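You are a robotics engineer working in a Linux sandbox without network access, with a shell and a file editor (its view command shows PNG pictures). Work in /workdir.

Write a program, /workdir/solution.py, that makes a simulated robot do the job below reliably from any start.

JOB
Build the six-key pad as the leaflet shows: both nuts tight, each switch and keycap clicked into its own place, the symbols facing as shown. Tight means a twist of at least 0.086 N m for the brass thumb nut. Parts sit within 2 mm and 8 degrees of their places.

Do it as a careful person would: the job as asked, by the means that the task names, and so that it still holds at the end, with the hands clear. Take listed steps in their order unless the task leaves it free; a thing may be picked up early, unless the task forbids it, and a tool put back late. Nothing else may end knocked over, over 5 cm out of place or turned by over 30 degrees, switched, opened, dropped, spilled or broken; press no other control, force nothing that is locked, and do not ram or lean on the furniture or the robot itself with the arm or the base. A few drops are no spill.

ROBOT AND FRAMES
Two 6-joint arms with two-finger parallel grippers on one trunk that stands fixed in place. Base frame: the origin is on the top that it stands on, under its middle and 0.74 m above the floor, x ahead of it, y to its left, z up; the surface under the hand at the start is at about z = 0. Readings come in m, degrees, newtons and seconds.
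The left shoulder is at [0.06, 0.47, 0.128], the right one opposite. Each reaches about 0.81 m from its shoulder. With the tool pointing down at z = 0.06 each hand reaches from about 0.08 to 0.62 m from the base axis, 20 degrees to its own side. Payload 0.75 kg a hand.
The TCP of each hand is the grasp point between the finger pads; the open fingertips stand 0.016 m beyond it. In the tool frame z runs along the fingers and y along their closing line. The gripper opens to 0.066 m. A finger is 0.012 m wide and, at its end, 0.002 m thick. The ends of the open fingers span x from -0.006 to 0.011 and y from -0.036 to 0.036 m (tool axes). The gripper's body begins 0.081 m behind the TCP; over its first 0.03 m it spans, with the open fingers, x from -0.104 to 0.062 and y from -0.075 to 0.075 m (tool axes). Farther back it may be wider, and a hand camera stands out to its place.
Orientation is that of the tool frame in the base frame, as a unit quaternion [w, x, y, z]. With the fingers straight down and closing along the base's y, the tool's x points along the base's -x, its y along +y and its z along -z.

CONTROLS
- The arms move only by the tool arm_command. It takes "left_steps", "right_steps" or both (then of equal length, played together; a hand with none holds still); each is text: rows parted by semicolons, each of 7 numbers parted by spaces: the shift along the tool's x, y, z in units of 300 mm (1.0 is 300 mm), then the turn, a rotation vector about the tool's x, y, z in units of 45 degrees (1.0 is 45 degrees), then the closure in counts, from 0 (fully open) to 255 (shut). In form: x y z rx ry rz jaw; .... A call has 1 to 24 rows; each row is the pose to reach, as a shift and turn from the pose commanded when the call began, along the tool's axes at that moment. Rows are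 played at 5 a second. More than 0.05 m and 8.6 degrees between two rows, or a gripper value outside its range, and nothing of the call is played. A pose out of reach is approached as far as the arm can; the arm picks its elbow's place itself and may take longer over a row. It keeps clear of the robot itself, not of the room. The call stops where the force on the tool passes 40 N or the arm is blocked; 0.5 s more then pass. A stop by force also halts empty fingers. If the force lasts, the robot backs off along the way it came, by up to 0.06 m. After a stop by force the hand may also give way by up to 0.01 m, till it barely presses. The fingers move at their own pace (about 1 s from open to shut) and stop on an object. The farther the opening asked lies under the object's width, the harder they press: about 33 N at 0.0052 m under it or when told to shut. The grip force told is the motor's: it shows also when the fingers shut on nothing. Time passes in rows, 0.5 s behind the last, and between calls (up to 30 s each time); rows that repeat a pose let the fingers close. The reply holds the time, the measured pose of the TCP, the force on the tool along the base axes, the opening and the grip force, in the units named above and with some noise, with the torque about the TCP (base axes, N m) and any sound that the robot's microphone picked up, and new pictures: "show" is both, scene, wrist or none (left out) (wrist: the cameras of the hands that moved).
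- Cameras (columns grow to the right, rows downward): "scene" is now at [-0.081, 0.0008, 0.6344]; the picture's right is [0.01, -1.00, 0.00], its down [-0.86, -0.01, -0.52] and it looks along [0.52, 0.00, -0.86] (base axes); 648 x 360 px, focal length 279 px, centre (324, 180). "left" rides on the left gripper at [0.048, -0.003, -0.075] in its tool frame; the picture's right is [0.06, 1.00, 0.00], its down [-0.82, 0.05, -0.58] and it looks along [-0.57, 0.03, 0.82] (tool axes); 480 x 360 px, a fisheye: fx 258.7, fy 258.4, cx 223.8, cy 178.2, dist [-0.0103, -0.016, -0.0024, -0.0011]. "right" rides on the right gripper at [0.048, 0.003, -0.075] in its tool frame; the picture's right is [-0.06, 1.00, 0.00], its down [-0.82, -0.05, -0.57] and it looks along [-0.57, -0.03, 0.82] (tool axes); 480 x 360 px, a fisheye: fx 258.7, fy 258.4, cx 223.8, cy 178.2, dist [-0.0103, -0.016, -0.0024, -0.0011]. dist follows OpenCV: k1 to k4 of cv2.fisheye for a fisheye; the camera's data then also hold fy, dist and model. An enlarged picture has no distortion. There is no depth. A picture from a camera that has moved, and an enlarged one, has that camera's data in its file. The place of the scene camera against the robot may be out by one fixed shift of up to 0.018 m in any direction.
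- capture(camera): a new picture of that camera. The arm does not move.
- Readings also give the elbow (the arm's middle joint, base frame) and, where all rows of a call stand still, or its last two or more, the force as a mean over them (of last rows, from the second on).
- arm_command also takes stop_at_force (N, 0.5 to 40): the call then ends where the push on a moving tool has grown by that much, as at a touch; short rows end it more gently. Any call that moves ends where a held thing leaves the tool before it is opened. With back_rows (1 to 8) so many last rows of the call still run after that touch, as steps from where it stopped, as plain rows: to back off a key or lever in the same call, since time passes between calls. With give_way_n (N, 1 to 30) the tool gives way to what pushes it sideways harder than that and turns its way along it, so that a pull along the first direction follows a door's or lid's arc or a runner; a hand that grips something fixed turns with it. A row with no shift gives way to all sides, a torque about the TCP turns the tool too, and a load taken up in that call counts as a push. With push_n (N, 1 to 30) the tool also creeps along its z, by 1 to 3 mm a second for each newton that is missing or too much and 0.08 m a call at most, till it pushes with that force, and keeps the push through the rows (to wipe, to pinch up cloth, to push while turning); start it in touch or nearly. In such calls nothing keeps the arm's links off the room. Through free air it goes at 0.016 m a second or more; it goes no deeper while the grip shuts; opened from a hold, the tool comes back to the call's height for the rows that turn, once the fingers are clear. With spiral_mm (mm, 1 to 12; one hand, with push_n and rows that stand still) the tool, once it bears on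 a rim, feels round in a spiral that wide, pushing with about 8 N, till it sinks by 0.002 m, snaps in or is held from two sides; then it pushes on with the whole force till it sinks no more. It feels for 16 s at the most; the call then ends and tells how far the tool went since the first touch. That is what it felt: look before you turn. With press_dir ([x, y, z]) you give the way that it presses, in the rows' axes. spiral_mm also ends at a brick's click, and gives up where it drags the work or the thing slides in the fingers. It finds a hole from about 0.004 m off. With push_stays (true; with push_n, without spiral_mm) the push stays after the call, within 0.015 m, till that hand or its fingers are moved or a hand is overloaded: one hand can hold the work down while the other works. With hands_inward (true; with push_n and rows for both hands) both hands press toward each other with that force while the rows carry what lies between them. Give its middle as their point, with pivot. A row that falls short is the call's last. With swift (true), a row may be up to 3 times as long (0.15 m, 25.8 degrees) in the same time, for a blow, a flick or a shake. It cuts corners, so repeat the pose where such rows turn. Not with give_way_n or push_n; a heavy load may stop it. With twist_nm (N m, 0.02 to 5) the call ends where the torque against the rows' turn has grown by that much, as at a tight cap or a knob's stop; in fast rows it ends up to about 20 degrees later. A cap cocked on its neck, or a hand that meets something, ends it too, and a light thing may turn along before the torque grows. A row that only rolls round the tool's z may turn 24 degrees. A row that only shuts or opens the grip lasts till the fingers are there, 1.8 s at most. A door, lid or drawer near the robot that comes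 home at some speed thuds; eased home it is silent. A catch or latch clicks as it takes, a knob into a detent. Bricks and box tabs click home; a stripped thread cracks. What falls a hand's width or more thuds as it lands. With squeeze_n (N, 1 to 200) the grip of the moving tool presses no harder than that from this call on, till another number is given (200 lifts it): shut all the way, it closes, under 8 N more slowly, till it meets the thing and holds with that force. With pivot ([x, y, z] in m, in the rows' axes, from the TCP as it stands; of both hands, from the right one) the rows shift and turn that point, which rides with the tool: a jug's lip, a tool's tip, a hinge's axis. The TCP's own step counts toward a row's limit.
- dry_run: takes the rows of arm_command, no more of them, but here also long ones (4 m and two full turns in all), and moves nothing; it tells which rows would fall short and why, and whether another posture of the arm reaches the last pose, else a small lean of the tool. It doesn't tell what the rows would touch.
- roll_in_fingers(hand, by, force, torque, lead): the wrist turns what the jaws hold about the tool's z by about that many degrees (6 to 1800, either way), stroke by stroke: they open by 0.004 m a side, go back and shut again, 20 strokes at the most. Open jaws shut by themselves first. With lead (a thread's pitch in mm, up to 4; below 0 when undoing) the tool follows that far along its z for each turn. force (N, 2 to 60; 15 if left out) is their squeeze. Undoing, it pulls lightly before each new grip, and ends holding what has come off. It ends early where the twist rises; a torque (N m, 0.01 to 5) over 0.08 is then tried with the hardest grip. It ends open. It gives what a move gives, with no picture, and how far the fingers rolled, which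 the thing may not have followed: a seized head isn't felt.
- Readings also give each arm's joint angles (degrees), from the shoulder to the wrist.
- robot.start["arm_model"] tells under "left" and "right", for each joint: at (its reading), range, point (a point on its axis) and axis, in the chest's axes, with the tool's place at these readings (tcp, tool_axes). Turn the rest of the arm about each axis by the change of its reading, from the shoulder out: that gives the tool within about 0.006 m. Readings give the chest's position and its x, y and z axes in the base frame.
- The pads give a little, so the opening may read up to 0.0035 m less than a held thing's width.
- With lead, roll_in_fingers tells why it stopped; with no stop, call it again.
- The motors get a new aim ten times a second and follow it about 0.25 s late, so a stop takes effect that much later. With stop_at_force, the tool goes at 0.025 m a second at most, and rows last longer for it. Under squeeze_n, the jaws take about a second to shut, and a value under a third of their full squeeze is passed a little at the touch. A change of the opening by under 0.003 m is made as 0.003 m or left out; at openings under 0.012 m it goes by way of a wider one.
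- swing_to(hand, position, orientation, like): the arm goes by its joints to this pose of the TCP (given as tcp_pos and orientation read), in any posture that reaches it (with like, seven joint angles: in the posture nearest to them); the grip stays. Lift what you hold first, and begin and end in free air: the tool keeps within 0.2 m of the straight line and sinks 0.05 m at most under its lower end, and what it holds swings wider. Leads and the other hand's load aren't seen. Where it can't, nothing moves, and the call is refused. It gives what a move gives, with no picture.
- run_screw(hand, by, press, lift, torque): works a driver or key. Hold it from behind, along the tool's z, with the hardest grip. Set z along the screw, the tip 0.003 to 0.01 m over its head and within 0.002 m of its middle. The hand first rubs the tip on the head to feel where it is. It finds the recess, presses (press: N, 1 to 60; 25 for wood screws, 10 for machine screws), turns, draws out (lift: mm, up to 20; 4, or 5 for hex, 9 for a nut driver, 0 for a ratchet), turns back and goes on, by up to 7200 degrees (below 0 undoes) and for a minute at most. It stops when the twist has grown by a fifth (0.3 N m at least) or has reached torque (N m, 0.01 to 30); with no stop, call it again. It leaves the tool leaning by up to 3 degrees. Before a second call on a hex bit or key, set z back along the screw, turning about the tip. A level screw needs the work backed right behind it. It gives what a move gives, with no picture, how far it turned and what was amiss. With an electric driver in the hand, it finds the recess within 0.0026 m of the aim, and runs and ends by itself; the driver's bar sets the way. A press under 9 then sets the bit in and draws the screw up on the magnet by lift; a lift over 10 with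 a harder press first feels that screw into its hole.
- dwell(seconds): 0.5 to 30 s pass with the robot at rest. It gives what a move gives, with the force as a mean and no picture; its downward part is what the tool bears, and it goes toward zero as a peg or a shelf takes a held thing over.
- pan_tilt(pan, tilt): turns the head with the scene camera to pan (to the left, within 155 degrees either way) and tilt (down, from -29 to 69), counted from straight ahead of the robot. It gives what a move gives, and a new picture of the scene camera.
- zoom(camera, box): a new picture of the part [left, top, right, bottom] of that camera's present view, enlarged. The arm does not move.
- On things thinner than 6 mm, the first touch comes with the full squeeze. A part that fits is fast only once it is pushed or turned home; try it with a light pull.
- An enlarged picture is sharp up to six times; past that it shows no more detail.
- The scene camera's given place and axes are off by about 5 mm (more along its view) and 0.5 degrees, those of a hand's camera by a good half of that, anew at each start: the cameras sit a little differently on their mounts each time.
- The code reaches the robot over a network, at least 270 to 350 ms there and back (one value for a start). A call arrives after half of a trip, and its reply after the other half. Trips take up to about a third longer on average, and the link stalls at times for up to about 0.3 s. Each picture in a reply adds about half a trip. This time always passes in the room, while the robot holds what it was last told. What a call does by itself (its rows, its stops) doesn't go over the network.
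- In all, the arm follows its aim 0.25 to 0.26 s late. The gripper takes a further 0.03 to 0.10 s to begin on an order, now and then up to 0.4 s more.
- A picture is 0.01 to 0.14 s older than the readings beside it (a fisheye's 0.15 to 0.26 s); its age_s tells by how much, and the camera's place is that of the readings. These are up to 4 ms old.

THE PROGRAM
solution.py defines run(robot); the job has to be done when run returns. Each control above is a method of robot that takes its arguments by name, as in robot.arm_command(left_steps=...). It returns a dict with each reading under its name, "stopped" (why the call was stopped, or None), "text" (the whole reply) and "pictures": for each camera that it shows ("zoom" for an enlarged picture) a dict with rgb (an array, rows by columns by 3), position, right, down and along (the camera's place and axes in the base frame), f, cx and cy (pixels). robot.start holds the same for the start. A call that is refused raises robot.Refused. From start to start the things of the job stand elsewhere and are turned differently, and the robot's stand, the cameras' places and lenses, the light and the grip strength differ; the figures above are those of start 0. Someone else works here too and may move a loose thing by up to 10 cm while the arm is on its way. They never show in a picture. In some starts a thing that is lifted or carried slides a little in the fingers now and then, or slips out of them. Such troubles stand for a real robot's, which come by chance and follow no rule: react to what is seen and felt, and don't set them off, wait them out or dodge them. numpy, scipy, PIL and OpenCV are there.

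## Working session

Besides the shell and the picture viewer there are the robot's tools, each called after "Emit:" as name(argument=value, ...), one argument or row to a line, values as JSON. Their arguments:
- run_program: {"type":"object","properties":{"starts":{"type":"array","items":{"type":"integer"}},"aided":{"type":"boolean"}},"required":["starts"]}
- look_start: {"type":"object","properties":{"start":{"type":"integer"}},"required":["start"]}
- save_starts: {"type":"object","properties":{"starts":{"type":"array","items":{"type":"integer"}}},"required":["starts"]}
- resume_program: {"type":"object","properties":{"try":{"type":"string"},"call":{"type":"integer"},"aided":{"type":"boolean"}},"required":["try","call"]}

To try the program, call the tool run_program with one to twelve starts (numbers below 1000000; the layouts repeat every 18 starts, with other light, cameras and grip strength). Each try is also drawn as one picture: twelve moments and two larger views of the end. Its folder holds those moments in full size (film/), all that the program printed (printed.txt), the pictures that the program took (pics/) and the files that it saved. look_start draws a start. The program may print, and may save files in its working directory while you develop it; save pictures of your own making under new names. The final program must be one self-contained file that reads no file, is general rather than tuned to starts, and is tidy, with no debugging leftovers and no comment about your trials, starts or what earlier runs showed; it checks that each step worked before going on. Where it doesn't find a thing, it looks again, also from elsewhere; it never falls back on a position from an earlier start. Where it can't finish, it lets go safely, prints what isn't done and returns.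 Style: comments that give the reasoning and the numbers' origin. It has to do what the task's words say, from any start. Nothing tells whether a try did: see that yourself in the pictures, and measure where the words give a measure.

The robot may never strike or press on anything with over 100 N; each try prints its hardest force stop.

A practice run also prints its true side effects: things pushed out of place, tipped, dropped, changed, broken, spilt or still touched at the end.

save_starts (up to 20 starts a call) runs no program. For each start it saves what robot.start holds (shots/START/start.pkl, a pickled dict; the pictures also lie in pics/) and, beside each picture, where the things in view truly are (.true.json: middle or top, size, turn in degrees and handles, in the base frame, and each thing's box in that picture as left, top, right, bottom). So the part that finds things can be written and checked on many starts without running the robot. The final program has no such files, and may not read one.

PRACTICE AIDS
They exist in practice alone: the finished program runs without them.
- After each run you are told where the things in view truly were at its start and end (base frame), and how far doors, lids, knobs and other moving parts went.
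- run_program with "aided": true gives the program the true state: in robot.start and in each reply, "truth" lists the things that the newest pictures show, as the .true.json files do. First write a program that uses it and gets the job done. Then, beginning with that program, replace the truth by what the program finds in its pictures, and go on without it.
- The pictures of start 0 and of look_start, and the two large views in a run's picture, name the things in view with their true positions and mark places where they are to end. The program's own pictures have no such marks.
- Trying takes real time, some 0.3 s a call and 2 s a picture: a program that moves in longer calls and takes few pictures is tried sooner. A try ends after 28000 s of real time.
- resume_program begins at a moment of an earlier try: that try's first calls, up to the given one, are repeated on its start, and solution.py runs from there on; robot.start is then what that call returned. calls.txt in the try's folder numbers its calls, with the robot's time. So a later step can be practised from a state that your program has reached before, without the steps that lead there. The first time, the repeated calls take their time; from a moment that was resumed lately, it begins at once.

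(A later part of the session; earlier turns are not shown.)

```bash
cd /workdir; cat src/g_hand.py src/h_plan.py
```

```text
from f_survey import *


# ---------------------------------------------------------------- one hand: moving, gripping, looking

FULL_GAP = 66.0                         # mm, at a closure of 0 counts
TIPS = shift(3.4 * MM, 0, 15.8 * MM)    # the fingers' ends, from the TCP
WRIST = 0.215                           # from the fingers' ends back to the wrist's middle
FINGER, GRIPPER = finger_body(), gripper_body()


class Hand:
    """An arm with its gripper and camera.

    The readings come from the motors and are off by millimetres and degrees, so two chains
    are kept: `told` is what the robot believes, `chain` is calibrated with the camera. Poses
    outside this class are the calibrated ones.
    """

    # How large each error tends to be: joint zeros (degrees), the arm's stand, the fingers.
    ERRORS = np.r_[0.8, 0.7, 0.7, 2.3, 1.0, 3.0, [2.5 * MM] * 3, [0.5 * DEG] * 3,
                   0.5 * MM, 0.5 * MM, 1.2 * MM, [0.3 * DEG] * 3]

    def __init__(self, robot, side, room):
        self.robot, self.side, self.room = robot, side, room
        self.told, self.chain = Chain(robot.start, side), Chain(robot.start, side)
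        self.shoulder = self.told.points[1]
        self.sense = np.sign(self.told.axes[5] @ self.told.home[:3, 2])     # of the last joint, to drive a nut down
        self.lens = Picture(robot.start["pictures"][side])
        self.camera = inverse(self.told.home @ TIPS) @ self.lens.pose
        self.chain.flange = TIPS
        self.opening = FULL_GAP
        self.held, self.grasp = None, None      # the part in the fingers, and its pose in the tool's frame
        self.note(robot.start)
        self.order, self.adrift = reading(robot.start, side), True

    def set_errors(self, x):
        self.chain.offsets = x[:6]
        self.chain.mount = shift(*self.shoulder) @ from_vector(x[6:12]) @ shift(*-self.shoulder)
        self.chain.flange = TIPS @ from_vector(x[12:])

    def viewpoint(self, q):
        return self.chain.tool(q) @ self.camera

    @property
    def pose(self):
        return self.chain.tool(self.q)

    @property
    def spin(self):
        return self.q[5] * self.sense

    def note(self, reply):
        # The joints read to 0.04 degrees and the TCP to 0.1 mm, so the latter refines the former.
        angles = np.array(reply[self.side + "_joint angles"])[JOINTS]
        T, J = self.told.jacobian(angles)
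        miss = reply[self.side + "_tcp_pos"] - T[:3, 3]
        self.q = angles + J[:3].T @ np.linalg.solve(J[:3] @ J[:3].T + (0.1 * MM / 0.04) ** 2 * np.eye(3), miss)
        self.gap, self.moved = reply[self.side + "_finger_gap"] / MM, True
        return self.listen(reply)

    def listen(self, reply):
        heard = "".join(line for line in reply["text"].splitlines() if line.startswith("heard"))
        if isinstance(self.held, (Switch, Cap)) and ("snap" in heard or "click" in heard):
            self.held.fast = True
        return reply

    # ---- what is within reach, and what is in the way

    def stretch(self, goal):
        return float(np.linalg.norm(apply(goal, (0, 0, -WRIST)) - self.shoulder))

    def headroom(self, q):
        return float(np.minimum(q - self.told.limits[:, 0], self.told.limits[:, 1] - q).min())

    def joints(self, goal, spare=1.0):
        """Joint angles for a pose, with the elbow up and the wrist bent down, or None.

        A plan keeps the whole `spare` from the arm's limits, since the pose will yet be corrected.
        """
        if self.stretch(goal) > 0.606 - 3 * MM * spare:     # the length of upper arm and forearm
            return None
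        toward = apply(goal, (0, 0, -WRIST)) - self.shoulder
        q = np.array([self.told.axes[0, 2] * bearing(toward), 20.0, 55, 0, 100, 0])
        home, _, axes = self.chain.frames(q)
        q[5] = to_vector(goal @ inverse(home))[3:] @ axes[5] / DEG
        q = self.chain.solve(goal, q)
        if q is None:
            return None
        q = wrap(q)
        return q if min(self.headroom(q) / 3, q[2] / 12, q[4] / 15) > spare else None

    def allows(self, goal, gap):
        """Whether the robot would go to a pose, with 3 mm to spare: it gives the arm's foot and the mast a wide berth."""
        for foot, berth in ((self.shoulder, 0.22), (0, 0.11)):
            inward = (foot - goal[:3, 3]) * (1, 1, 0)
            if np.linalg.norm(inward) < berth:
                q = self.joints(shift(*unit(inward) * 3 * MM) @ goal)
                self.anchor()
                return q is not None and "short" not in self.robot.dry_run(**self.rows([self.told.tool(q)], gap))["text"]
        return True

    def clearance(self, poses, gap, *but, load=None):
        """The least room that the gripper, and the points `load` in it, have at these poses.

        Places are less certain far from the fingertips, so the hull grows by 6 % of that distance.
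        """
        finger = FINGER + (0, gap / 2 * MM, 0)
        points = np.r_[finger, finger * (1, -1, 1), GRIPPER, np.zeros((0, 3)) if load is None else load]
        radii = -0.06 * points[:, 2].clip(None, 0)
        points, radii = np.r_[points, [(0, 0, -z) for z in (0.15, 0.18, 0.21, 0.23)]], np.r_[radii, [0.05] * 4]
        placed = [apply(T, points) for T in poses]
        # The forearm runs from the wrist toward the elbow, roughly level.
        placed = [np.r_[p, p[-2] + np.outer((0.05, 0.1, 0.15, 0.2), unit((self.shoulder - p[-2]) * (1, 1, 0)))]
                  for p in placed]
        placed, radii = np.concatenate(placed), np.tile(np.r_[radii, [0.045] * 4], len(poses))
        return float((self.room.clearance(placed, *but, limit=0.09) - radii).min()), float((placed[:, 2] - radii).min())

    # ---- moving

    def anchor(self):
        """Rows count from the last order, which a stop leaves unknown: gives a known one again."""
        if not self.adrift:
            return
        order = self.told.tool(self.q - self.told.slack(self.q)[0])
        x, y, z, w = Rotation.from_matrix(order[:3, :3]).as_quat()
        try:
            self.note(self.robot.swing_to(hand=self.side, position=order[:3, 3].tolist(), orientation=[w, x, y, z]))
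        except self.robot.Refused:
            return
        self.order, self.adrift = order, False

    def rows(self, poses, gap):
        """The argument that orders these poses, as the robot counts them, at an opening of `gap` mm."""
        closure = round(255 * (1 - gap / FULL_GAP))
        steps = [to_vector(inverse(self.order) @ T) / ((0.3,) * 3 + (45 * DEG,) * 3) for T in poses]
        return {self.side + "_steps": ";".join(" ".join(f"{v:.6f}" for v in step) + f" {closure}" for step in steps)}

    def play(self, poses, may_stop=False, **options):
        reply = self.note(self.robot.arm_command(**self.rows(poses, self.opening), **options))
        self.order = poses[-1]
        if reply["stopped"] or "push_n" in options or "out of reach" in reply["text"]:
            self.order, self.adrift = reading(reply, self.side), True
        if reply["stopped"] and not may_stop:
            raise Trouble(reply["stopped"])
        return reply["stopped"]

    def send(self, orders, **options):
        """Plays joint orders as rows, each within a row's limits of 0.05 m and 8.6 degrees."""
        goals, stopped = [self.told.tool(q) for q in orders], None
        while goals and not stopped:
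            # A row's turn is told from the call's start, so a call keeps under half a turn.
            poses = [self.order]
            while goals and len(poses) <= 21:
                last = poses[-1]
                rows = int(max(distance(last, goals[0]) / 0.047, angle(last, goals[0]) / 8.3)) + 1
                poses.append(goals.pop(0) if rows == 1 else last @ from_vector(to_vector(inverse(last) @ goals[0]) / rows))
            stopped = self.play(poses[1:], **options)
        return stopped

    def follow(self, path, **options):
        """Leads the joints along a path, ordering ahead of it by their sag and friction."""
        orders, last, way = [], self.q, 0
        for q in path:
            sag, friction = self.told.slack(q)
            way, last = np.clip(way + (q - last) / 0.1, -1, 1), q      # friction sets in within 0.1 degrees
            orders.append(q - sag + friction * way)
        return self.send(orders, **options)

    def line(self, goal, step):
        """The joint path of a straight move, `step` metres a row."""
        start = self.pose
        n = int(max(distance(start, goal) / step, angle(start, goal) / 6)) + 1
        twist, path = to_vector(inverse(start) @ goal), [self.q]
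        for i in range(1, n + 1):
            q = self.chain.solve(start @ from_vector(twist * i / n), path[-1])
            if q is None or self.headroom(q) < 0:
                raise Trouble("a straight move leaves the arm's reach")
            path.append(q)
        return path[1:]

    def glide(self, goal, step=0.012, **options):
        return self.follow(self.line(goal, step), **options)

    def raised(self, q, height):
        """Joint angles with the fingertips lifted to a height, drawn inward where the reach asks for it."""
        T = self.chain.tool(q)
        if T[2, 3] >= height:
            return q
        inward = unit((self.shoulder - T[:3, 3]) * (1, 1, 0))
        for back in (0, 0.015, 0.04, -0.03):
            goal = shift(*inward * back + (0, 0, height - T[2, 3])) @ T
            lifted = self.chain.solve(goal, q) if self.stretch(goal) < 0.6 else None
            if lifted is not None and self.headroom(lifted) > 1 and lifted[4] > 10:
                return lifted
        return q - (0, (height - T[2, 3]) / 0.4 / DEG, 0, 0, 0, 0)

    def routes(self, end):
        """Ways to the joint angles `end` as lists of corners, the shortest first."""
        if distance(self.pose, self.chain.tool(end)) < 0.05:
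            yield [end]
        for height in (0.06, 0.085, 0.12):
            yield [self.raised(self.q, height), self.raised(end, height), end]
        # With the arm drawn in to 0.33 m, the gripper can turn clear of the mast and the leaflet.
        for height in (0.06, 0.1):
            start, stop = self.raised(self.q, height), self.raised(end, height)
            yield [start, np.array([start[0], -4, 92, 0, 92, start[5]]), np.array([stop[0], -4, 92, 0, 92, stop[5]]), stop, end]

    def travel(self, goal, margin=0.012):
        """Goes to a pose by the first way that keeps `margin` from all things, or the roomiest."""
        end = self.joints(goal, spare=0.2)
        if end is None:
            raise Trouble("a pose is out of reach")
        load = None if self.held is None else apply(self.grasp, self.held.shape.samples(6 * MM))
        gap = max(self.gap, self.opening)

        def room(path):
            return min(self.clearance([self.chain.tool(q) for q in path], gap, self.held, load=load))

        enough, best = min(margin, room([self.q]), room([end])) - MM, (-1.0, None)
        for corners in self.routes(end):
            path, fine = [], []
            for a, b in zip([self.q] + corners, corners):
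                span = distance(self.chain.tool(a), self.chain.tool(b)) / 0.035
                n = int(max(span, angle(self.chain.tool(a), self.chain.tool(b)) / 8, np.abs(b - a).max() / 7)) + 1
                # The arm is two rows late, so a corner is held that long.
                path += list(np.linspace(a, b, n + 1)[1:]) + [b] * 2 * bool(np.abs(b - a).max() > 0.5)
                fine += list(np.linspace(a, b, 2 * n + 1)[1:])
            best = max(best, (room(fine), path), key=lambda way: way[0])
            if best[0] >= enough:
                break
        if best[0] < min(enough, 2 * MM) - MM:
            raise Trouble("there is no free way")
        self.anchor()
        self.follow(best[1])

    def lift(self, metres):
        self.follow(np.linspace(self.q, self.raised(self.q, self.pose[2, 3] + metres), 5)[1:])

    def park(self):
        """Beside the work, where the arm hides nothing from the scene camera."""
        goal = shift(0.3, 0.96 * self.shoulder[1], 0.19) @ DOWN
        if distance(self.pose, goal) > 0.03:
            self.travel(goal)
        self.adrift = True      # a stop of the other arm may change this one's order, too

    def settle(self, goal, across, upright, points=Piece.marks, tries=8):
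        """Corrects the pose till the given points of the tool are within these distances of their places.

        The joints stick and slip by some 0.2 degrees, so each try lands anew, about 0.6 mm off.
        The fewer tries are left, the less choosy it pays to be.
        """
        for tried, ease in enumerate(np.linspace(1, 1.5, tries) ** 2):
            self.anchor()
            self.rest()
            miss = (apply(goal, points) - apply(self.pose, points)) / ease
            if np.linalg.norm(miss[:, :2], axis=1).max() < across and abs(miss[:, 2].mean()) < upright:
                return
            self.glide(goal)
            # Friction does not account for a miss that stays this large.
            self.adrift |= tried == 2 and distance(self.pose, goal) > 2 * MM

    def press(self, goal, *newtons, **options):
        """Bears straight down at `goal` with each force for a row.

        The soft joints are springs: each is ordered ahead by what its share of the force bends it.
        An order that simply lies deeper would also shove sideways, by half as much.
        """
        q = self.chain.solve(goal, self.q)
        if q is None:
            raise Trouble("a pose is out of reach")
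        sag, friction = self.told.slack(q)
        levers = -self.chain.jacobian(q)[1][2] / DEG * (0, 1, 1, 0, 0, 0)
        return self.send([q - sag + (friction * np.sign(levers) + GIVE * levers * force) * (force > 0)
                          for force in newtons], **options)

    def hold(self, rows=1, **options):
        """Repeats the last order, as while the fingers move."""
        return self.play([self.order] * rows, **options)

    def roll(self, degrees, step=23.0, **options):
        """Turns the wrist's last joint alone, so that the rest of the arm stays put."""
        n = int(abs(degrees) / step) + 1
        for rows in np.array_split(np.arange(n), max((n - 1) // 24, abs(degrees) // 170) + 1):
            stopped = self.play([self.order @ turn("z", degrees / n * (i + 1)) for i in range(len(rows))], **options)
            if stopped:
                return stopped
        return None

    def open(self, gap):
        self.opening, self.held = min(gap, FULL_GAP), None
        self.hold(may_stop=True)

    def grip(self, newtons):
        self.opening = 0.0
        self.hold(squeeze_n=newtons)

    # ---- looking

    def rest(self):
        """Lets the arm come to a stand: it creeps on for a moment after a move."""
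        if self.moved:
            self.note(self.robot.dwell(seconds=0.5))
        self.moved = False

    def look(self, points, margin):
        """An enlarged picture of the points and `margin` around them (sharp up to six times: 80 pixels)."""
        self.rest()
        viewpoint = self.viewpoint(self.q)
        seen = apply(inverse(viewpoint), points)
        pixels, size = self.lens.pixels(seen), np.array([self.lens.width, self.lens.height])
        low, high = pixels.min(0).clip(0, size), pixels.max(0).clip(0, size)
        half = np.clip((high - low).max() / 2 + margin * self.lens.focal[0] / np.linalg.norm(seen.mean(0)), 40, 150)
        middle = np.clip((low + high) / 2, half + 1, size - half - 1)
        reply = self.listen(self.robot.zoom(camera=self.side, box=np.r_[middle - half, middle + half].tolist()))
        picture = Picture(reply["pictures"]["zoom"])
        picture.pose = viewpoint
        return picture

    def look_wide(self):
        self.rest()
        picture = Picture(self.listen(self.robot.capture(camera=self.side))["pictures"][self.side])
        picture.pose = self.viewpoint(self.q)
        return picture

    def screen(self, point, radius, *but):
        """What may hide something within `radius` of a point: the fingers, their load and other things."""
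        screen = self.room.screen(point, radius, self.held, *but).add(finger_screen(self.gap), self.pose, edges=False)
        if self.held is not None and self.held not in but:
            screen.add(self.held.shape, self.pose @ self.grasp, edges=False)
        return screen

    def find_fingers(self):
        """The camera sits about 3 mm off its given place; the fingers' outline shows where."""
        guesses = [shift(*self.camera[:3, 2] * depth * MM) for depth in range(-8, 9, 2)]
        for gap in (FULL_GAP, 45, 25):
            self.open(gap)
            fingers = finger_shape(self.gap)
            picture = self.look(apply(self.pose, fingers.edges[:, :3]), 0.02)
            picture.pose = self.camera
            fit = search(picture, fingers, guesses, 10 * MM, 0.6 * MM, lambda _, T: near(3 * MM, 0.3)(np.eye(4), T))
            if fit.share > 0.75:
                self.camera = inverse(fit.pose) @ self.camera
                return
        raise Trouble(f"the {self.side} camera does not show the fingers")
from g_hand import *


# ---------------------------------------------------------------- choosing grasps and places

BACK = 0.03             # the hand comes in along its fingers from this far
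UPRIGHT = 45            # a part that tilts less than this can be taken as it is to be seated
LEAN = (-42, 30)        # so far the hand can lean at the table, with its camera or its bracket low


class Grasp:
    """A way for a hand to hold a part: the tool's pose in the part's frame, and widths in mm."""

    def __init__(self, hand, purpose, tool, width, opening, cost):
        self.hand, self.purpose, self.tool = hand, purpose, tool
        self.width, self.opening, self.cost = width, opening, cost


def next_rest(part, tilted):
    """The pose, one step nearer to upright, to lay a piece down in."""
    return max((rest for rest in part.rests if rest < tilted - 20), default=0.0)


def board_holds(board, T):
    for (x, y, yaw, width), (i, z), lean in product(board.places, enumerate(board.depths), (0, 12, -12, 24, -24)):
        place = shift(x * MM, y * MM) @ turn("z", yaw)
        # Where a board leans across the jaws, the hand goes along with only two thirds of that.
        slope = np.arcsin((T @ place)[2, 1]) / DEG
        for roll, flip in product((0,) if abs(slope) < 10 else (0, -slope / 3), (0, 180)):
            depth = z + 2 * abs(np.sin(lean * DEG)) - width / 2 * abs(np.tan(roll * DEG))
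            yield ((x / 35) ** 2 + (y / 20) ** 2 + (lean / 12) ** 2 + i * 0.7 + abs(roll) / 4, width,
                   place @ shift(z=depth * MM) @ turn("x", roll) @ turn("y", lean) @ turn("z", flip) @ DOWN)


def seat_holds(piece, facing):
    """The fingers lie along the piece's axis."""
    # A nut sits on the axis of the wrist's roll, and the others in the middle of the pads.
    aside, leans = (-TIPS[0, 3], (0,)) if isinstance(piece, Nut) else (0, (0, 10, -10, 20, -20))
    for lean in leans:
        tips = shift(aside, 0, piece.tips + 5 * MM * abs(np.sin(lean * DEG)))
        yield (lean / 8) ** 2, piece.width, facing @ tips @ turn("y", lean) @ DOWN


def roll_holds(piece, level, tilted):
    """The fingers lean toward the piece's top, so that leaning the other way stands it up."""
    for lean in np.copysign((42, 37, 32), tilted):
        after = np.clip(lean - tilted + np.copysign(next_rest(piece, abs(tilted)), tilted), *LEAN)
        yield ((lean + after - sum(LEAN)) / 12) ** 2, piece.width, level @ turn("y", lean) @ DOWN @ shift(z=2 * MM)


def move_holds(piece, level, tilted, slope):
    """The fingers come from above, with level jaws, however the piece slopes across them."""
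    # Close by the robot the hand can hardly turn, and may have to take a piece by its corners.
    askews = (0,) if isinstance(piece, Nut) else (0, 15, -15, 28, -28, 40, -40)
    for lean in (0, 12, -12, 24, -24, 36, -36):
        for askew, (cost, depth) in product(askews, ((0, 2), (4, -1), (9, -3.5))):
            yield (cost + (lean / 20) ** 2 + abs(askew) / 2.5 + abs(slope) / 8,
                   piece.width * (1 + min(abs(askew) + abs(slope), 35) / 75),
                   level @ turn("x", -slope) @ turn("z", askew) @ turn("y", lean) @ DOWN @ shift(z=depth * MM))
        if isinstance(piece, Switch) and 80 < abs(tilted) < 120 and abs(slope) < 20:
            # Close by a wall, it can still be had between its stem and its pin, 18.7 mm apart.
            yield (6 + (lean / 20) ** 2, 18.7,
                   shift(z=0.9 * MM) @ level @ turn("z", 90) @ turn("y", lean) @ DOWN @ shift(z=4.5 * MM))


def piece_holds(piece, T, purpose):
    """Ways to "seat" a piece, to "roll" it over or just to "move" it, by each pair of its sides."""
    round_ = isinstance(piece, Nut)
    first = bearing(T[2, :2]) if round_ and tilt(T) > UPRIGHT else 0
    for yaw in first + np.arange(0, 360, 30 if round_ and abs(T[2, 2]) > 0.7 else 90):
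        facing = turn("z", yaw)
        up = (T @ facing)[2, :3]
        tilted, slope = np.arctan2(-up[0], up[2]) / DEG, np.arcsin(np.clip(up[1], -1, 1)) / DEG
        level = facing @ shift(*piece.middle) @ turn("y", -tilted)
        if purpose == "move" and abs(slope) < 46:
            yield from move_holds(piece, level, tilted, slope)
        elif abs(slope) < 20:
            yield from seat_holds(piece, facing) if purpose == "seat" else roll_holds(piece, level, tilted)


def holds(part, T, purpose):
    """Ways to hold a part at pose T, the simplest first: a cost, the width and the tool's pose in its frame."""
    found = board_holds(part, T) if isinstance(part, Board) else piece_holds(part, T, purpose)
    return sorted(found, key=lambda hold: hold[0])


def strain(hand, goal, gap, part, way=None):
    """How awkward a tool pose is: about 0 for an easy one, and infinite where it can't be had.

    The hand comes along its fingers, or straight down by `way` metres.
    """
    before = goal @ shift(z=-BACK) if way is None else shift(z=way) @ goal
    if max(hand.stretch(goal), hand.stretch(before)) > 0.602:
        return np.inf
    room, height = hand.clearance([goal, pose(goal[:3, :3], (goal[:3, 3] + before[:3, 3]) / 2), before], gap, part)
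    if room < 0.4 * MM or height < -0.3 * MM:
        return np.inf
    q = hand.joints(goal)
    if q is None or hand.joints(before) is None:
        return np.inf
    excess = np.array([(hand.stretch(goal) - 0.53) / 0.028, (40 - q[4]) / 10, abs(q[3]) / 70, abs(q[5]) / 250,
                       (10 - hand.headroom(q)) / 4, (4 * MM - room) / (1.8 * MM), (0.6 * MM - height) / MM])
    return float((excess.clip(0) ** 2).sum())


def release_height(part, tool, width):
    """Fingertips that reach far under a board have to let it go higher up on the studs."""
    if not isinstance(part, Board):
        return 0.0
    return max(0.0, (part.depths[0] - 1) * MM - apply(tool, rect(11, width, 0) * MM)[:, 2].min())


def choose_seat(hand, part, tool, width):
    """The strain at the least awkward of a part's like-looking seats, and that seat in the pad's frame."""
    best, height = (np.inf, None), release_height(part, tool, width)
    if height > part.landing:
        return best
    for yaw in np.linspace(0, 360, 1 if isinstance(part, Board) else min(part.turns, 12), endpoint=False):
        seat = part.seat @ turn("z", yaw)
        # On switches and caps the jaws close across the row, where there is room.
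        if isinstance(part, (Board, Nut)) or abs((seat @ tool)[1, 1]) > 0.7:
            cost = strain(hand, shift(z=height) @ hand.room.base.pose @ seat @ tool, width + 8, part, part.entry + 0.012)
            best = min(best, (cost, seat), key=lambda found: found[0])
    return best


def best_grasp(hands, part, T, purpose, limit=np.inf):
    """The least costly grasp of a part at pose T, or None."""
    low = apply(T, part.shape.corners)[:, 2].min()
    if low < 1.5 * MM:      # it lies on the table, whatever the cameras make of its height
        T = shift(z=-low) @ T
    best = None
    for cost, width, tool in holds(part, T, purpose):
        cost += 5 * sum(distance(T @ tool, bad) < 5 * MM and angle(T @ tool, bad) < 8 for bad in part.bad_grasps)
        for hand in hands:
            for spare in (12, 8, 5):        # mm by which the jaws open wider than the part
                total = cost + (12 - spare) / 5
                if total >= limit:
                    break
                total += strain(hand, T @ tool, width + spare, part)
                if total < limit and purpose == "seat":
                    total += choose_seat(hand, part, tool, width)[0]
                if total < limit:
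                    if not hand.allows(T @ tool, width + spare):
                        break
                    best, limit = Grasp(hand, purpose, tool, width, width + spare, total), total
    return best


def seating_costs(hands, part):
    """For each hand, the least that seating a part costs it, however well the part lies."""
    return {hand: min(cost + choose_seat(hand, part, tool, width)[0]
                      for cost, width, tool in holds(part, np.eye(4), "seat")[:24]) for hand in hands}


def next_grasp(hands, part, T, limit=np.inf):
    """The grasp that takes a part at pose T a step on toward its seat, or None."""
    return best_grasp(hands, part, T, "seat" if tilt(T) < UPRIGHT else "roll", limit)


def choose_grasp(hands, part):
    """Takes a part a step on if that is easy enough, and else moves it to a better place first."""
    least = min(seating_costs(hands, part).values())
    if least == np.inf:
        raise Trouble("neither hand can reach its seat")
    onward = next_grasp(hands, part, part.pose)
    if onward is not None and part.by_seat(hands[0].room.base.pose):
        return onward
    # What it is worth to save a move, in units of strain; a thin board is hard to get up again.
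    worth = (10 if isinstance(part, Board) else 4) + least * (tilt(part.pose) < UPRIGHT)
    limit = np.inf if onward is None else onward.cost - worth
    return best_grasp(hands, part, part.pose, "move", limit) or onward


def free_spots(hand, taker, part):
    """Bare places on the table that both hands reach, the best first."""
    xs, ys = np.meshgrid(np.arange(0.06, 0.47, 0.01), np.arange(-0.3, 0.301, 0.01))
    points = np.c_[xs.ravel(), ys.ravel(), np.full(xs.size, 2 * MM)]
    room = hand.room.clearance(points, part, limit=0.06)
    costs = ((0.06 - room) / 0.02) ** 2 + np.linalg.norm(points - hand.pose[:3, 3], axis=1) / 0.25
    for arm in (hand, taker):
        reach = np.linalg.norm(points - arm.shoulder, axis=1)
        costs += ((reach - 0.53).clip(0) / 0.028) ** 2 + ((0.36 - reach).clip(0) / 0.05) ** 2
    costs[room < 0.02] = np.inf
    while costs.min() < 30:
        best = points[costs.argmin()]
        yield best
        costs[np.linalg.norm(points - best, axis=1) < 0.025] = np.inf


def laying(hand, rest):
    """The pose in which to let the held part go on the table, so that it lies tilted by `rest`."""
    part, tool = hand.held, inverse(hand.grasp)
    # Of the sides that it can lie on, the one that leaves the hand most nearly upright and the jaws level.
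    first = -bearing(tool[:2, 1]) if isinstance(part, Nut) else 0
    R = min((turn("y", rest) @ turn("z", first + yaw) @ tool for yaw in range(0, 360, 90)),
            key=lambda R: R[2, 2] + abs(R[2, 1]))
    # Where the hand cannot lean far enough, the part tips the rest of the way by itself.
    lean = bearing((-R[2, 2], R[2, 0]))
    R = R @ turn("y", np.clip(lean, *LEAN) - lean)
    # Fingertips that reach under the part touch the table first.
    points = np.r_[apply(R @ hand.grasp, part.shape.corners), apply(R, rect(11, hand.gap + 14, 0) * MM)]
    return shift(z=-points[:, 2].min()) @ R @ hand.grasp


def choose_spot(hands, hand, rest):
    """A pose on the table for the part in the hand, from which the next step is easy."""
    part, tool, laid = hand.held, inverse(hand.grasp), laying(hand, rest)
    seating = seating_costs(hands, part)
    taker = min(hands, key=lambda other: seating[other] - (other is hand))
    best, limit, outline = None, np.inf, part.shape.samples(8 * MM)
    for tried, spot in enumerate(islice(free_spots(hand, taker, part), 40)):
        for yaw in range(0, 360, 15 if isinstance(part, Board) else 30):
            T = shift(*spot[:2]) @ turn("z", yaw) @ laid
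            room = hand.room.clearance(apply(T, outline), part).min()
            cost = tried * 0.2 + (max(0, 0.014 - room) / 0.005) ** 2 if room > 4 * MM else np.inf
            if cost < limit:
                cost += strain(hand, T @ tool, hand.gap + 10, part, 0.02)
            if cost < limit:
                onward = next_grasp([taker], part, part.settled(T), min(limit - cost, 15 + seating[taker]))
                cost += 50 if onward is None else onward.cost
            if cost < limit:
                best, limit = T, cost
        if limit < tried * 0.5 + 1 + seating[taker] * (rest < UPRIGHT):
            break
    if best is None:
        raise Trouble("there is no place to put it down")
    return best
```

```bash
cd /workdir; cat src/c_vision.py; cat dev/trial.py dev/e7.py
```

```text
from b_shapes import *


# ---------------------------------------------------------------- pictures and model fitting

class Picture:
    """A camera's picture with its lens; `pose` is the camera's pose in the robot's base frame."""

    def __init__(self, data):
        self.rgb = data["rgb"]
        self.height, self.width = self.rgb.shape[:2]
        axes = np.stack([data["right"], data["down"], data["along"]], 1)
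        self.pose = pose(nearest_rotation(axes), data["position"])
        self.focal = np.array([data["f"], data.get("fy", data["f"])])
        self.centre = np.array([data["cx"], data["cy"]]) - 0.5      # pixel middles count from 0.5
        self.fisheye = data.get("dist")
        self.smooth = cv2.GaussianBlur(self.rgb.astype(np.float32), (0, 0), 1.0)

    def around(self, point, radius):
        """The part of this picture that lies within `radius` (m) of a point."""
        middle, half = self.project(point)[0], radius / self.grain(point)
        (u0, v0), (u1, v1) = np.clip([middle - half, middle + half], 0, (self.width, self.height)).astype(int)
        part = copy.copy(self)
        part.rgb, part.smooth = self.rgb[v0:v1, u0:u1], self.smooth[v0:v1, u0:u1]
        part.height, part.width, part.centre = v1 - v0, u1 - u0, self.centre - (u0, v0)
        return part

    def grain(self, point):
        """Metres to a pixel at a point."""
        seen = apply(inverse(self.pose), point)
        return (seen[2] if self.fisheye is None else np.linalg.norm(seen)) / self.focal[0]

    def _bend(self, theta):
        return 1 + sum(k * theta ** (2 * i + 2) for i, k in enumerate(self.fisheye))

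    def pixels(self, points):
        """Where points, given in the camera's frame, show."""
        if self.fisheye is None:
            return points[:, :2] / np.maximum(points[:, 2:], 1e-4) * self.focal + self.centre
        r = np.hypot(points[:, :1], points[:, 1:2]) + 1e-12
        theta = np.arctan2(r, points[:, 2:])
        return points[:, :2] / r * theta * self._bend(theta) * self.focal + self.centre

    def rays(self, pixels):
        m = (np.atleast_2d(pixels) - self.centre) / self.focal
        if self.fisheye is None:
            return unit(np.c_[m, np.ones(len(m))])
        bent = theta = np.linalg.norm(m, axis=1, keepdims=True) + 1e-12
        for _ in range(6):
            theta = bent / self._bend(theta)
        return np.c_[m / bent * np.sin(theta), np.cos(theta)]

    def project(self, points):
        return self.pixels(apply(inverse(self.pose), np.atleast_2d(points)))

    def on_level(self, pixels, z):
        """Where the pixels' rays meet the level plane at height z."""
        rays = self.rays(pixels) @ self.pose[:3, :3].T
        return self.pose[:3, 3] + rays * ((z - self.pose[2, 3]) / np.minimum(rays[:, 2:], -1e-3))

    def inside(self, pixels, margin=3):
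        return ((pixels > margin) & (pixels < np.array([self.width, self.height]) - 1 - margin)).all(1)


class Outline:
    """Points every few pixels along the edges of a shape at pose T that a picture shows."""

    def __init__(self, picture, shape, T, step=5.0, screen=None, clip=True):
        view = inverse(picture.pose) @ T
        eye, e = inverse(view)[:3, 3], shape.edges
        sight = eye - e[:, :3]
        sides = (e[:, 6:9] * sight).sum(1) * (e[:, 9:] * sight).sum(1)
        a, b = apply(view, e[:, :3]), apply(view, e[:, 3:6])
        length = np.linalg.norm(picture.pixels(a) - picture.pixels(b), axis=1).clip(0, 3000)
        # Carrying the remainder from edge to edge samples a ring of short edges evenly, too.
        reach = np.cumsum(np.where(sides <= 0, length, 0))
        at = np.arange(step / 2, reach[-1], step)
        i = np.searchsorted(reach, at)
        along = e[i, 3:6] - e[i, :3]
        points = e[i, 3:6] - along * ((reach[i] - at) / length[i])[:, None]
        seen = apply(view, points)
        keep = (seen[:, 2] > 0.01) & (picture.inside(picture.pixels(seen)) | (not clip))
        keep[keep] = ~shape.hides(points[keep], eye)
        if screen is not None:
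            keep[keep] = ~screen.hides(apply(T, points[keep]), picture.pose[:3, 3])
        self.picture, self.points, self.edge = picture, points[keep], i[keep]
        self.pixels = picture.pixels(seen[keep])
        self.tangents = unit(picture.pixels(apply(view, self.points + unit(along[keep]) * 1e-4)) - self.pixels)
        self.normals = self.tangents[:, ::-1] * (-1, 1)

    def match(self, radius):
        """Finds the picture's edge across each point, within `radius` pixels."""
        offsets = np.arange(-radius - 1, radius + 1.01, 0.5)
        profile = 0
        for slide in (-1.5, 0, 1.5):
            at = (self.pixels + self.tangents * slide)[:, None] + self.normals[:, None] * offsets[:, None]
            profile = profile + cv2.remap(self.picture.smooth, at.astype(np.float32), None, cv2.INTER_LINEAR,
                                          borderMode=cv2.BORDER_REPLICATE) / 3
        # The grain grows with the root of the brightness, so slopes are judged against that.
        profile = profile * 4 / np.sqrt(profile.mean(1, keepdims=True) + 8)
        slope = np.linalg.norm(profile[:, 2:] - profile[:, :-2], axis=2)
        before, here, after, offsets = slope[:, :-2], slope[:, 1:-1], slope[:, 2:], offsets[2:-2]
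        merit = ((here >= before) & (here >= after)) * here / (here + 3) * np.exp(-0.8 * (offsets / radius) ** 2)
        best = np.arange(len(merit)), merit.argmax(1)
        a, b, c = before[best], here[best], after[best]
        offset = offsets[best[1]] + 0.5 * np.clip(0.5 * (a - c) / np.minimum(a - 2 * b + c, -1e-6), -1, 1)
        self.found = self.pixels + self.normals * offset[:, None]
        self.weights = (merit[best] > 0) * (b > 0.8) * (b / (b + 2)) ** 2      # 0.8: the grain's slope

    def misfit(self, T):
        """Distances (pixels) to the found edges at pose T, and their change with a step of T."""
        view = inverse(self.picture.pose) @ T
        seen = apply(view, self.points)
        pixels = self.picture.pixels(seen)
        pull = np.stack([((self.picture.pixels(seen + axis * 1e-6) - pixels) * self.normals).sum(1) / 1e-6
                         for axis in view[:3, :3].T], 1)
        return ((self.found - pixels) * self.normals).sum(1), np.c_[pull, np.cross(self.points, pull)]


class Fit:
    """A fitted pose, the share of the model's edges that the pictures confirm, and its information."""

    def __init__(self, T, share=0.0, count=0, information=np.zeros((6, 6))):
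        self.pose, self.share, self.count, self.information = T, share, count, information


def near(metres, degrees):
    """A prior: the pose is about as guessed, on all axes or on each. Priors give standard deviations."""
    return lambda guess, T: to_vector(inverse(guess) @ T) / np.r_[np.ones(3) * metres, np.ones(3) * degrees * DEG]


def resting(metres, degrees):
    """A prior: height and tilt are about as guessed, place and turn on the table are free."""
    return lambda guess, T: np.r_[(T[:3, 3] - guess[:3, 3]) / (0.3, 0.3, metres),
                                  np.cross(T[2, :3], guess[2, :3]) / (degrees * DEG)]


def refine(picture, shape, T, prior, radii=(5, 3, 2, 2), screen=None):
    """Moves a shape from pose T till its edges lie on the picture's; prior(T) holds it back."""
    step = np.clip(shape.radius / picture.grain(T[:3, 3]) / 8, 2, 5)
    for radius in radii:
        outline = Outline(picture, shape, T, step, screen)
        if len(outline.points) < 12:
            return Fit(T)
        outline.match(radius)
        found, known = outline.weights, prior(T)
        slope = np.stack([(prior(T @ from_vector(step * 1e-6)) - known) / 1e-6 for step in np.eye(6)], 1)
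        for width in (0.5, 0.3, 0.2, 0.2):
            misfit, J = outline.misfit(T)
            # Neighbouring points share their errors, so ten of them count as one of 1 px.
            weights = 0.1 * found / (1 + (misfit / max(0.5, radius * width)) ** 2)
            information = J.T @ (J * weights[:, None])
            T = T @ from_vector(np.linalg.solve(information + slope.T @ slope + np.eye(6),
                                                J.T @ (misfit * weights) - slope.T @ prior(T)))
    return Fit(T, float(np.mean((np.abs(misfit) < 1) * np.minimum(1, found / 0.4))), len(found), information)


class EdgeMap:
    """A shrunken picture's edge strength in eight directions, to try many poses quickly."""

    def __init__(self, picture, shrink, reach, blind=None):
        self.picture, self.shrink, self.reach = picture, shrink, int(np.ceil(reach / shrink))
        size = round(picture.width / shrink), round(picture.height / shrink)
        self.scale = np.divide(size, (picture.width, picture.height))
        small = cv2.resize(picture.rgb.astype(np.float32), size, interpolation=cv2.INTER_AREA)
        small = cv2.GaussianBlur(8 * np.sqrt(small + 8), (0, 0), 0.8)
        gx, gy = cv2.Sobel(small, -1, 1, 0) / 8, cv2.Sobel(small, -1, 0, 1) / 8
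        xx, xy, yy = (gx * gx).sum(2), (gx * gy).sum(2), (gy * gy).sum(2)
        strength = np.sqrt(xx + yy)
        if blind is not None:
            strength *= 1 - cv2.resize(blind, size, interpolation=cv2.INTER_NEAREST)
        self.pad = 2 * self.reach + 1
        self.maps = []
        for a in np.arange(8) * np.pi / 4:
            agree = ((xx - yy) * np.cos(a) + 2 * xy * np.sin(a)) / (xx + yy + 1e-6)
            merit = np.maximum(agree, 0) ** 2 * strength ** 2 / (strength ** 2 + 2.0 ** 2)
            self.maps.append(np.pad(merit.astype(np.float32), self.pad, constant_values=0.1))

    def slide(self, shape, T, screen=None):
        """The best merit of the shape's outline when slid over the picture, and the pose for it."""
        outline = Outline(self.picture, shape, T, 2.5 * self.shrink, screen, clip=False)
        r = self.reach
        at = np.round((outline.pixels + 0.5) * self.scale - 0.5).astype(int) + self.pad
        near = ((at >= r) & (at < np.array(self.maps[0].shape[::-1]) - r)).all(1)
        if near.sum() < 8:
            return 0.0, T
        bins = np.round(np.arctan2(outline.normals[:, 1], outline.normals[:, 0]) / (np.pi / 8)).astype(int) % 8
        total = sum(self.maps[k][v - r:v + r + 1, u - r:u + r + 1] for (u, v), k in zip(at[near], bins[near]))
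        v, u = np.unravel_index(total.argmax(), total.shape)
        middle = apply(inverse(self.picture.pose) @ T, outline.points[near].mean(0))
        ray = self.picture.rays(self.picture.pixels(middle[None]) + (np.array([u, v]) - r) / self.scale)[0]
        step = self.picture.pose[:3, :3] @ (ray * middle[2] / ray[2] - middle)
        return float(total.max() / (near.sum() + 5)), shift(*step) @ T


def search(picture, shape, guesses, reach, detail, prior, screen=None, tries=3):
    """The best fit that starts within `reach` (m) of one of the guessed poses.

    `detail` (m) is how far a guess's outline may be off in form; it sets the coarseness.
    """
    grain = picture.grain(guesses[0][:3, 3])
    shrink = max(1.0, detail / grain)
    edges = EdgeMap(picture, shrink, reach / grain)
    ranked = sorted(((*edges.slide(shape, guess, screen), guess) for guess in guesses), key=lambda found: -found[0])
    radii = [r for r in (16, 10, 6, 4) if r < 3.5 * shrink] + [3, 2, 2]
    return max((refine(picture, shape, T, partial(prior, guess), radii, screen) for _, T, guess in ranked[:tries]),
               key=lambda fit: fit.share)


def search_closely(picture, shape, guesses, reach, detail, prior, screen=None, tries=3):
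    """A search, and finer ones around its result.

    Close parallel edges easily catch a fit a little too near, too far or too tilted.
    """
    fit = search(picture, shape, guesses, reach, detail, prior, screen, tries)
    prior = partial(prior, min(guesses, key=lambda T: angle(T, fit.pose)))
    step = 3 * picture.grain(fit.pose[:3, 3]) / shape.radius        # moves the outline by about three pixels
    edges = EdgeMap(picture, 2.0, 12)
    for _ in range(3):
        R, place = fit.pose[:3, :3], fit.pose[:3, 3]
        nearby = [pose(rotation(picture.pose[:3, 0] * tip * step) @ R, place + (place - picture.pose[:3, 3]) * away * step)
                  for away in range(-2, 3) for tip in (-2.7, 0, 2.7)]
        ranked = sorted((edges.slide(shape, T, screen) for T in nearby), key=lambda found: -found[0])
        finer = max((refine(picture, shape, T, prior, (3, 2, 2), screen) for _, T in ranked[:4]), key=lambda found: found.share)
        if finer.share < fit.share + 0.015:
            break
        fit = finer
    return fit
"""dev wrapper: logs every step of src/k_job.py into trace.txt and saves overlays"""
import sys,time,traceback,os,pickle,builtins
sys.path.insert(0,'/workdir/dev')
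SRC=os.environ.get('SRC','/workdir/src')
from dv import *
import k_job,j_skills,i_sight,h_plan,g_hand,f_survey
from k_job import *
MODS=[k_job,j_skills,i_sight,h_plan,g_hand,f_survey]
F=None; S={'n':0,'t':0,'pic':0,'depth':0,'truth':{}}
def L(*a):
    F.write('[%4d %6.1f] '%(S['n'],S['t'])+'  '*S['depth']+' '.join(str(x) for x in a)+'\n'); F.flush()
class Spy:
    def __init__(s,robot): s._r=robot; s.start=robot.start; s.Refused=robot.Refused
    def __getattr__(s,name):
        def f(**k):
            if S['t']>S.get('limit',1e9) or S.get('troubles',0)>S.get('most',99) or os.path.exists('/workdir/dev/STOP'): S['limit']=1e9; S['most']=99; raise Enough()
            try: r=getattr(s._r,name)(**k)
            except s.Refused as e: L('REFUSED',name,e); raise
            S['n']+=1; S['t']=r.get('time',S['t'])
            if 'left_wrist_force' in r: S['last']=r
            t=r.get('truth')
            if t:
                S['now']=t if isinstance(t,list) else t['things']
                for x in S['now']: S['truth'][x['name']]=x
            extra=[l for l in r.get('text','').split('\n') if l and not l.startswith(('time','left_','right_','chest','head ','head_','left joints','right joints'))] if name not in('zoom','capture','pan_tilt') else [l for l in r.get('text','').split('\n') if l.startswith('heard')]
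            if name=='dry_run': S['dry']=S.get('dry',0)+1; extra=[]
            if extra: L('*',name,[e.replace('; the commanded pose is now the measured one','') for e in extra])
            return r
        return f
def patch(name,after=None,before=None):
    orig=getattr(k_job,name)
    def f(*a,**k):
        if before: before(*a,**k)
        S['depth']+=1
        try: r=orig(*a,**k)
        finally: S['depth']-=1
        if after: after(r,*a,**k)
        return r
    for m in MODS:
        if hasattr(m,name): setattr(m,name,f)
def method(cls,name,after=None,before=None,indent=1):
    orig=getattr(cls,name)
    def f(*a,**k):
        if before: before(*a,**k)
        S['depth']+=indent
        try: r=orig(*a,**k)
        finally: S['depth']-=indent
        if after: after(r,*a,**k)
        return r
    setattr(cls,name,f)
def overlay(pic,shape,T,screen):
    S['pic']+=1; os.makedirs('ov',exist_ok=True)
    im=pic.rgb if T is None else draw(pic,shape,T,screen=screen,step=6)
    cv2.imwrite('ov/%03d.jpg'%S['pic'],im[...,::-1],[cv2.IMWRITE_JPEG_QUALITY,85]); return S['pic']
def fit_done(r,pic,shape,stages,screen):
    S['lastpic']=pic
    S['fit']='ov%d %s'%(overlay(pic,shape,r.pose if r else stages[0][0][0],screen),'%.2f/%d'%(r.share,r.count) if r else 'NONE')
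    if r is None or r.share<.68: L('LOW',S['fit'])
    p=copy.copy(pic); p.rgb=p.smooth=None
    pickle.dump((S['n'],p,shape,[(g,re) for g,re,_ in stages[:2]],screen,r),open('ov/%03d.pkl'%S['pic'],'wb'))
def frc(h): r=S['last']; return 'F%s Tz%.2f gap%.1f'%(r[h.side+'_wrist_force'],r[h.side+'_wrist_torque'][2],h.gap)
def off(part,pad): seat=pad@part.seat; return '%s aside %.2f h %.2f'%(show(inverse(seat)@part.like(part.pose,seat)),*(x*1e3 for x in part.standing(pad)))
def true(p): return [(t['name'][-5:],t['centre'],t['yaw'],t['tilt']) for t in S.get('now',[]) if t['name'] in('keypad base','keypad circuit board','switch plate')]
def keep(key): return lambda h,*a,**k: S.__setitem__(key,{'T':a[0].pose if a and hasattr(a[0],'shape') else None,'G':h.grasp,'B':h.room.base.pose})
def col(p):
    if not isinstance(p,Piece): return ''
    pic=S['lastpic']; med=np.median(pic.smooth.reshape(-1,3)[::7],axis=0)+1
    c=colour_seen(pic,np.broadcast_to(med,pic.smooth.shape),p,p.pose); return 'colour %s med %s misfit %.1f'%(c.round(0),med.round(0),colour_misfit(c,p.colour))
class Enough(BaseException): pass
def number(): return int(os.getcwd().rstrip('/').split('start')[-1].split('/')[0]) if 'start' in os.getcwd() else -1
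def install():
    patch('best_fit',fit_done)
    patch('sight_loose',lambda r,h,p,re:L('loose',S['fit'],show(inverse(S['a']['T'])@p.pose),'at',p.pose[:3,3]*1e3,'tilt %.0f'%tilt(p.pose),col(p),S.pop('sym','')),keep('a'))
    patch('sight_held',lambda r,h,*a:L('held',S['fit'],show(inverse(S['b']['G'])@h.grasp),'gap %.1f'%h.gap,S.pop('sym','')),keep('b'))
    patch('sight_pad',lambda r,h,p:L('pad',S['fit'],show(inverse(S['c']['B']@p.seat)@r@p.seat)),keep('c'))
    patch('sight_layers',lambda r,h:L('LAYERS',S['fit'],show(inverse(h.room.base.pose)@r@h.room.base.pose)[[0,1,5]]))
    patch('sight_whole',lambda r,h:L('whole',show(inverse(S['d']['B'])@h.room.base.pose)),keep('d'))
    patch('sight_both',lambda r,h:L('both',off(h.held,r),frc(h)))
    patch('sight_seated',lambda r,h,p:L('seated',p.name,S['fit'],off(p,r),true(p) if isinstance(p,Board) else ''))
    patch('symbol_match',lambda r,*a:S.setdefault('sym',[]).append(round(float(r),2)))
    patch('choose_grasp',lambda g,H,p:L('grasp',None if g is None else '%s %s %.1f open %.0f %s'%(g.hand.side,g.purpose,g.cost,g.opening,g.tool[:3,3]*1e3),'dry %d'%S.pop('dry') if 'dry' in S else ''))
    patch('choose_spot',lambda T,H,h,rest:L('spot',T[:3,3]*1e3,rest))
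    patch('close_on',lambda r,h,*a:L('closed',frc(h)))
    patch('free_roll',lambda r,*a:L('roll range',r))
    patch('stroke',lambda r,h,d,s,tw:L('stroke',round(d),s,tw,r,'spin %.0f'%h.spin,frc(h)))
    patch('click_home',lambda r,h:L('click',h.held.fast,frc(h)))
    patch('calibrate',lambda r,s:L('cal',len(s),r[-1].round(1),'max',r.max().round(1),[c.chain.offsets for c in {s[-1].camera} if hasattr(c,'chain')]))
    method(Hand,'settle',lambda r,h,g,*a,**k:L('settle',show(inverse(g)@h.pose)))
    method(Hand,'press',lambda r,h,g,*a,**k:L('press',a,frc(h),((h.pose[:3,3]-g[:3,3])*1e3)))
    method(Hand,'travel',lambda r,h,g,*a,**k:L('travel',h.side,g[:3,3]*1e3,h.q.round(0)))
    method(Hand,'find_fingers',lambda r,h:L('fingers',h.camera[:3,3]*1e3))
    method(Job,'advance',None,lambda j,p:L('=====',p.name,'cpu %.0f'%time.process_time()))
    method(Job,'survey',lambda r,j,**k:L('survey missing',[t.name for t in [j.room.base,j.room.tray,*j.room.stands,*j.room.parts] if t.pose is None],'base',None if j.room.base.pose is None else show(j.room.base.pose)))
    method(Job,'free_hands',None,lambda j:L('free hands'))
    method(Job,'hunt',None,lambda j,t:L('hunt',t.name))
    patch('tamp',lambda r,h,c:L('TAMP',c.fast))
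    method(Job,'__init__',lambda r,j,robot:S.__setitem__('job',j))
    def say(*a): S['troubles']=S.get('troubles',0)+1; L('PRINT',*a); builtins.print('%.0fs'%S['t'],*[str(x)[:150] for x in a])
    k_job.print=say
def main(robot,body=None,limit=1e9,most=99):
    S.update(limit=limit,most=most)
    global F; F=open('trace.txt','w'); install(); t0=time.time(); R=Spy(robot)
    try: (body or k_job.run)(R)
    except Enough: L('ENOUGH'); print('stopped early; mounted',sum(p.mounted for p in S['job'].room.parts))
    except Exception: L(traceback.format_exc()); print(traceback.format_exc()[-600:])
    S.update(limit=1e9,most=99); t=robot.capture(camera='scene').get('truth'); pickle.dump(t if isinstance(t,list) or t is None else t['things'],open('truth_end.pkl','wb'))
    print('sim %.0f s, real %.0f s, cpu %.0f s, calls %d'%(S['t'],time.time()-t0,time.process_time(),S['n']))
"""stress test: opens the jaws at random moments of a carry, and withholds the push on one cap"""
import trial, random
from trial import *
def body(R, rate=0.17, tamps=True):
    n=number(); rnd=random.Random(n); D={'at':None,'count':0}
    o=j_skills.close_on
    def close(hand,part,grasp,width):
        o(hand,part,grasp,width); D['at']=None
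        if not part.by_seat(hand.room.base.pose) and rnd.random()<rate and D['count']<5: D['at']=S['t']+rnd.uniform(1,30); D['hand']=hand
    j_skills.close_on=k_job.close_on=close
    send=Spy.__getattr__(R,'arm_command')
    def cmd(**k):
        h=D.get('hand')
        if D['at'] is None or S['t']<D['at'] or h.held is None or h.side+'_steps' not in k: return send(**k)
        p=h.held; T=h.pose@h.grasp; seat=h.room.base.pose@p.seat; D['at']=None
        if distance(T,seat)<p.entry+2*MM: return send(**k)
        key=h.side+'_steps'; rows=k[key].split(';'); rows=rows[:rnd.randint(1,len(rows))]
        send(**{key:';'.join(rows)})
        send(**{key:'0 0 0 0 0 0 %d'%round(255*(1-(h.gap+6)/66))})
        r=send(**{key:'0 0 0 0 0 0 255'}); r['stopped']='INJECTED drop'; D['count']+=1
        L('DROP',p.name,'tcp',r[h.side+'_tcp_pos'])
        return r
    R.__dict__['arm_command']=cmd
    c=j_skills.click_home; victim=rnd.choice(list(CAPS)); done=[]
    def click(hand):
        if tamps and n%2==0 and hand.held.name.startswith(victim) and not done: done.append(1); L('WITHHELD'); return
        c(hand)
    j_skills.click_home=click
    k_job.run(R)
```

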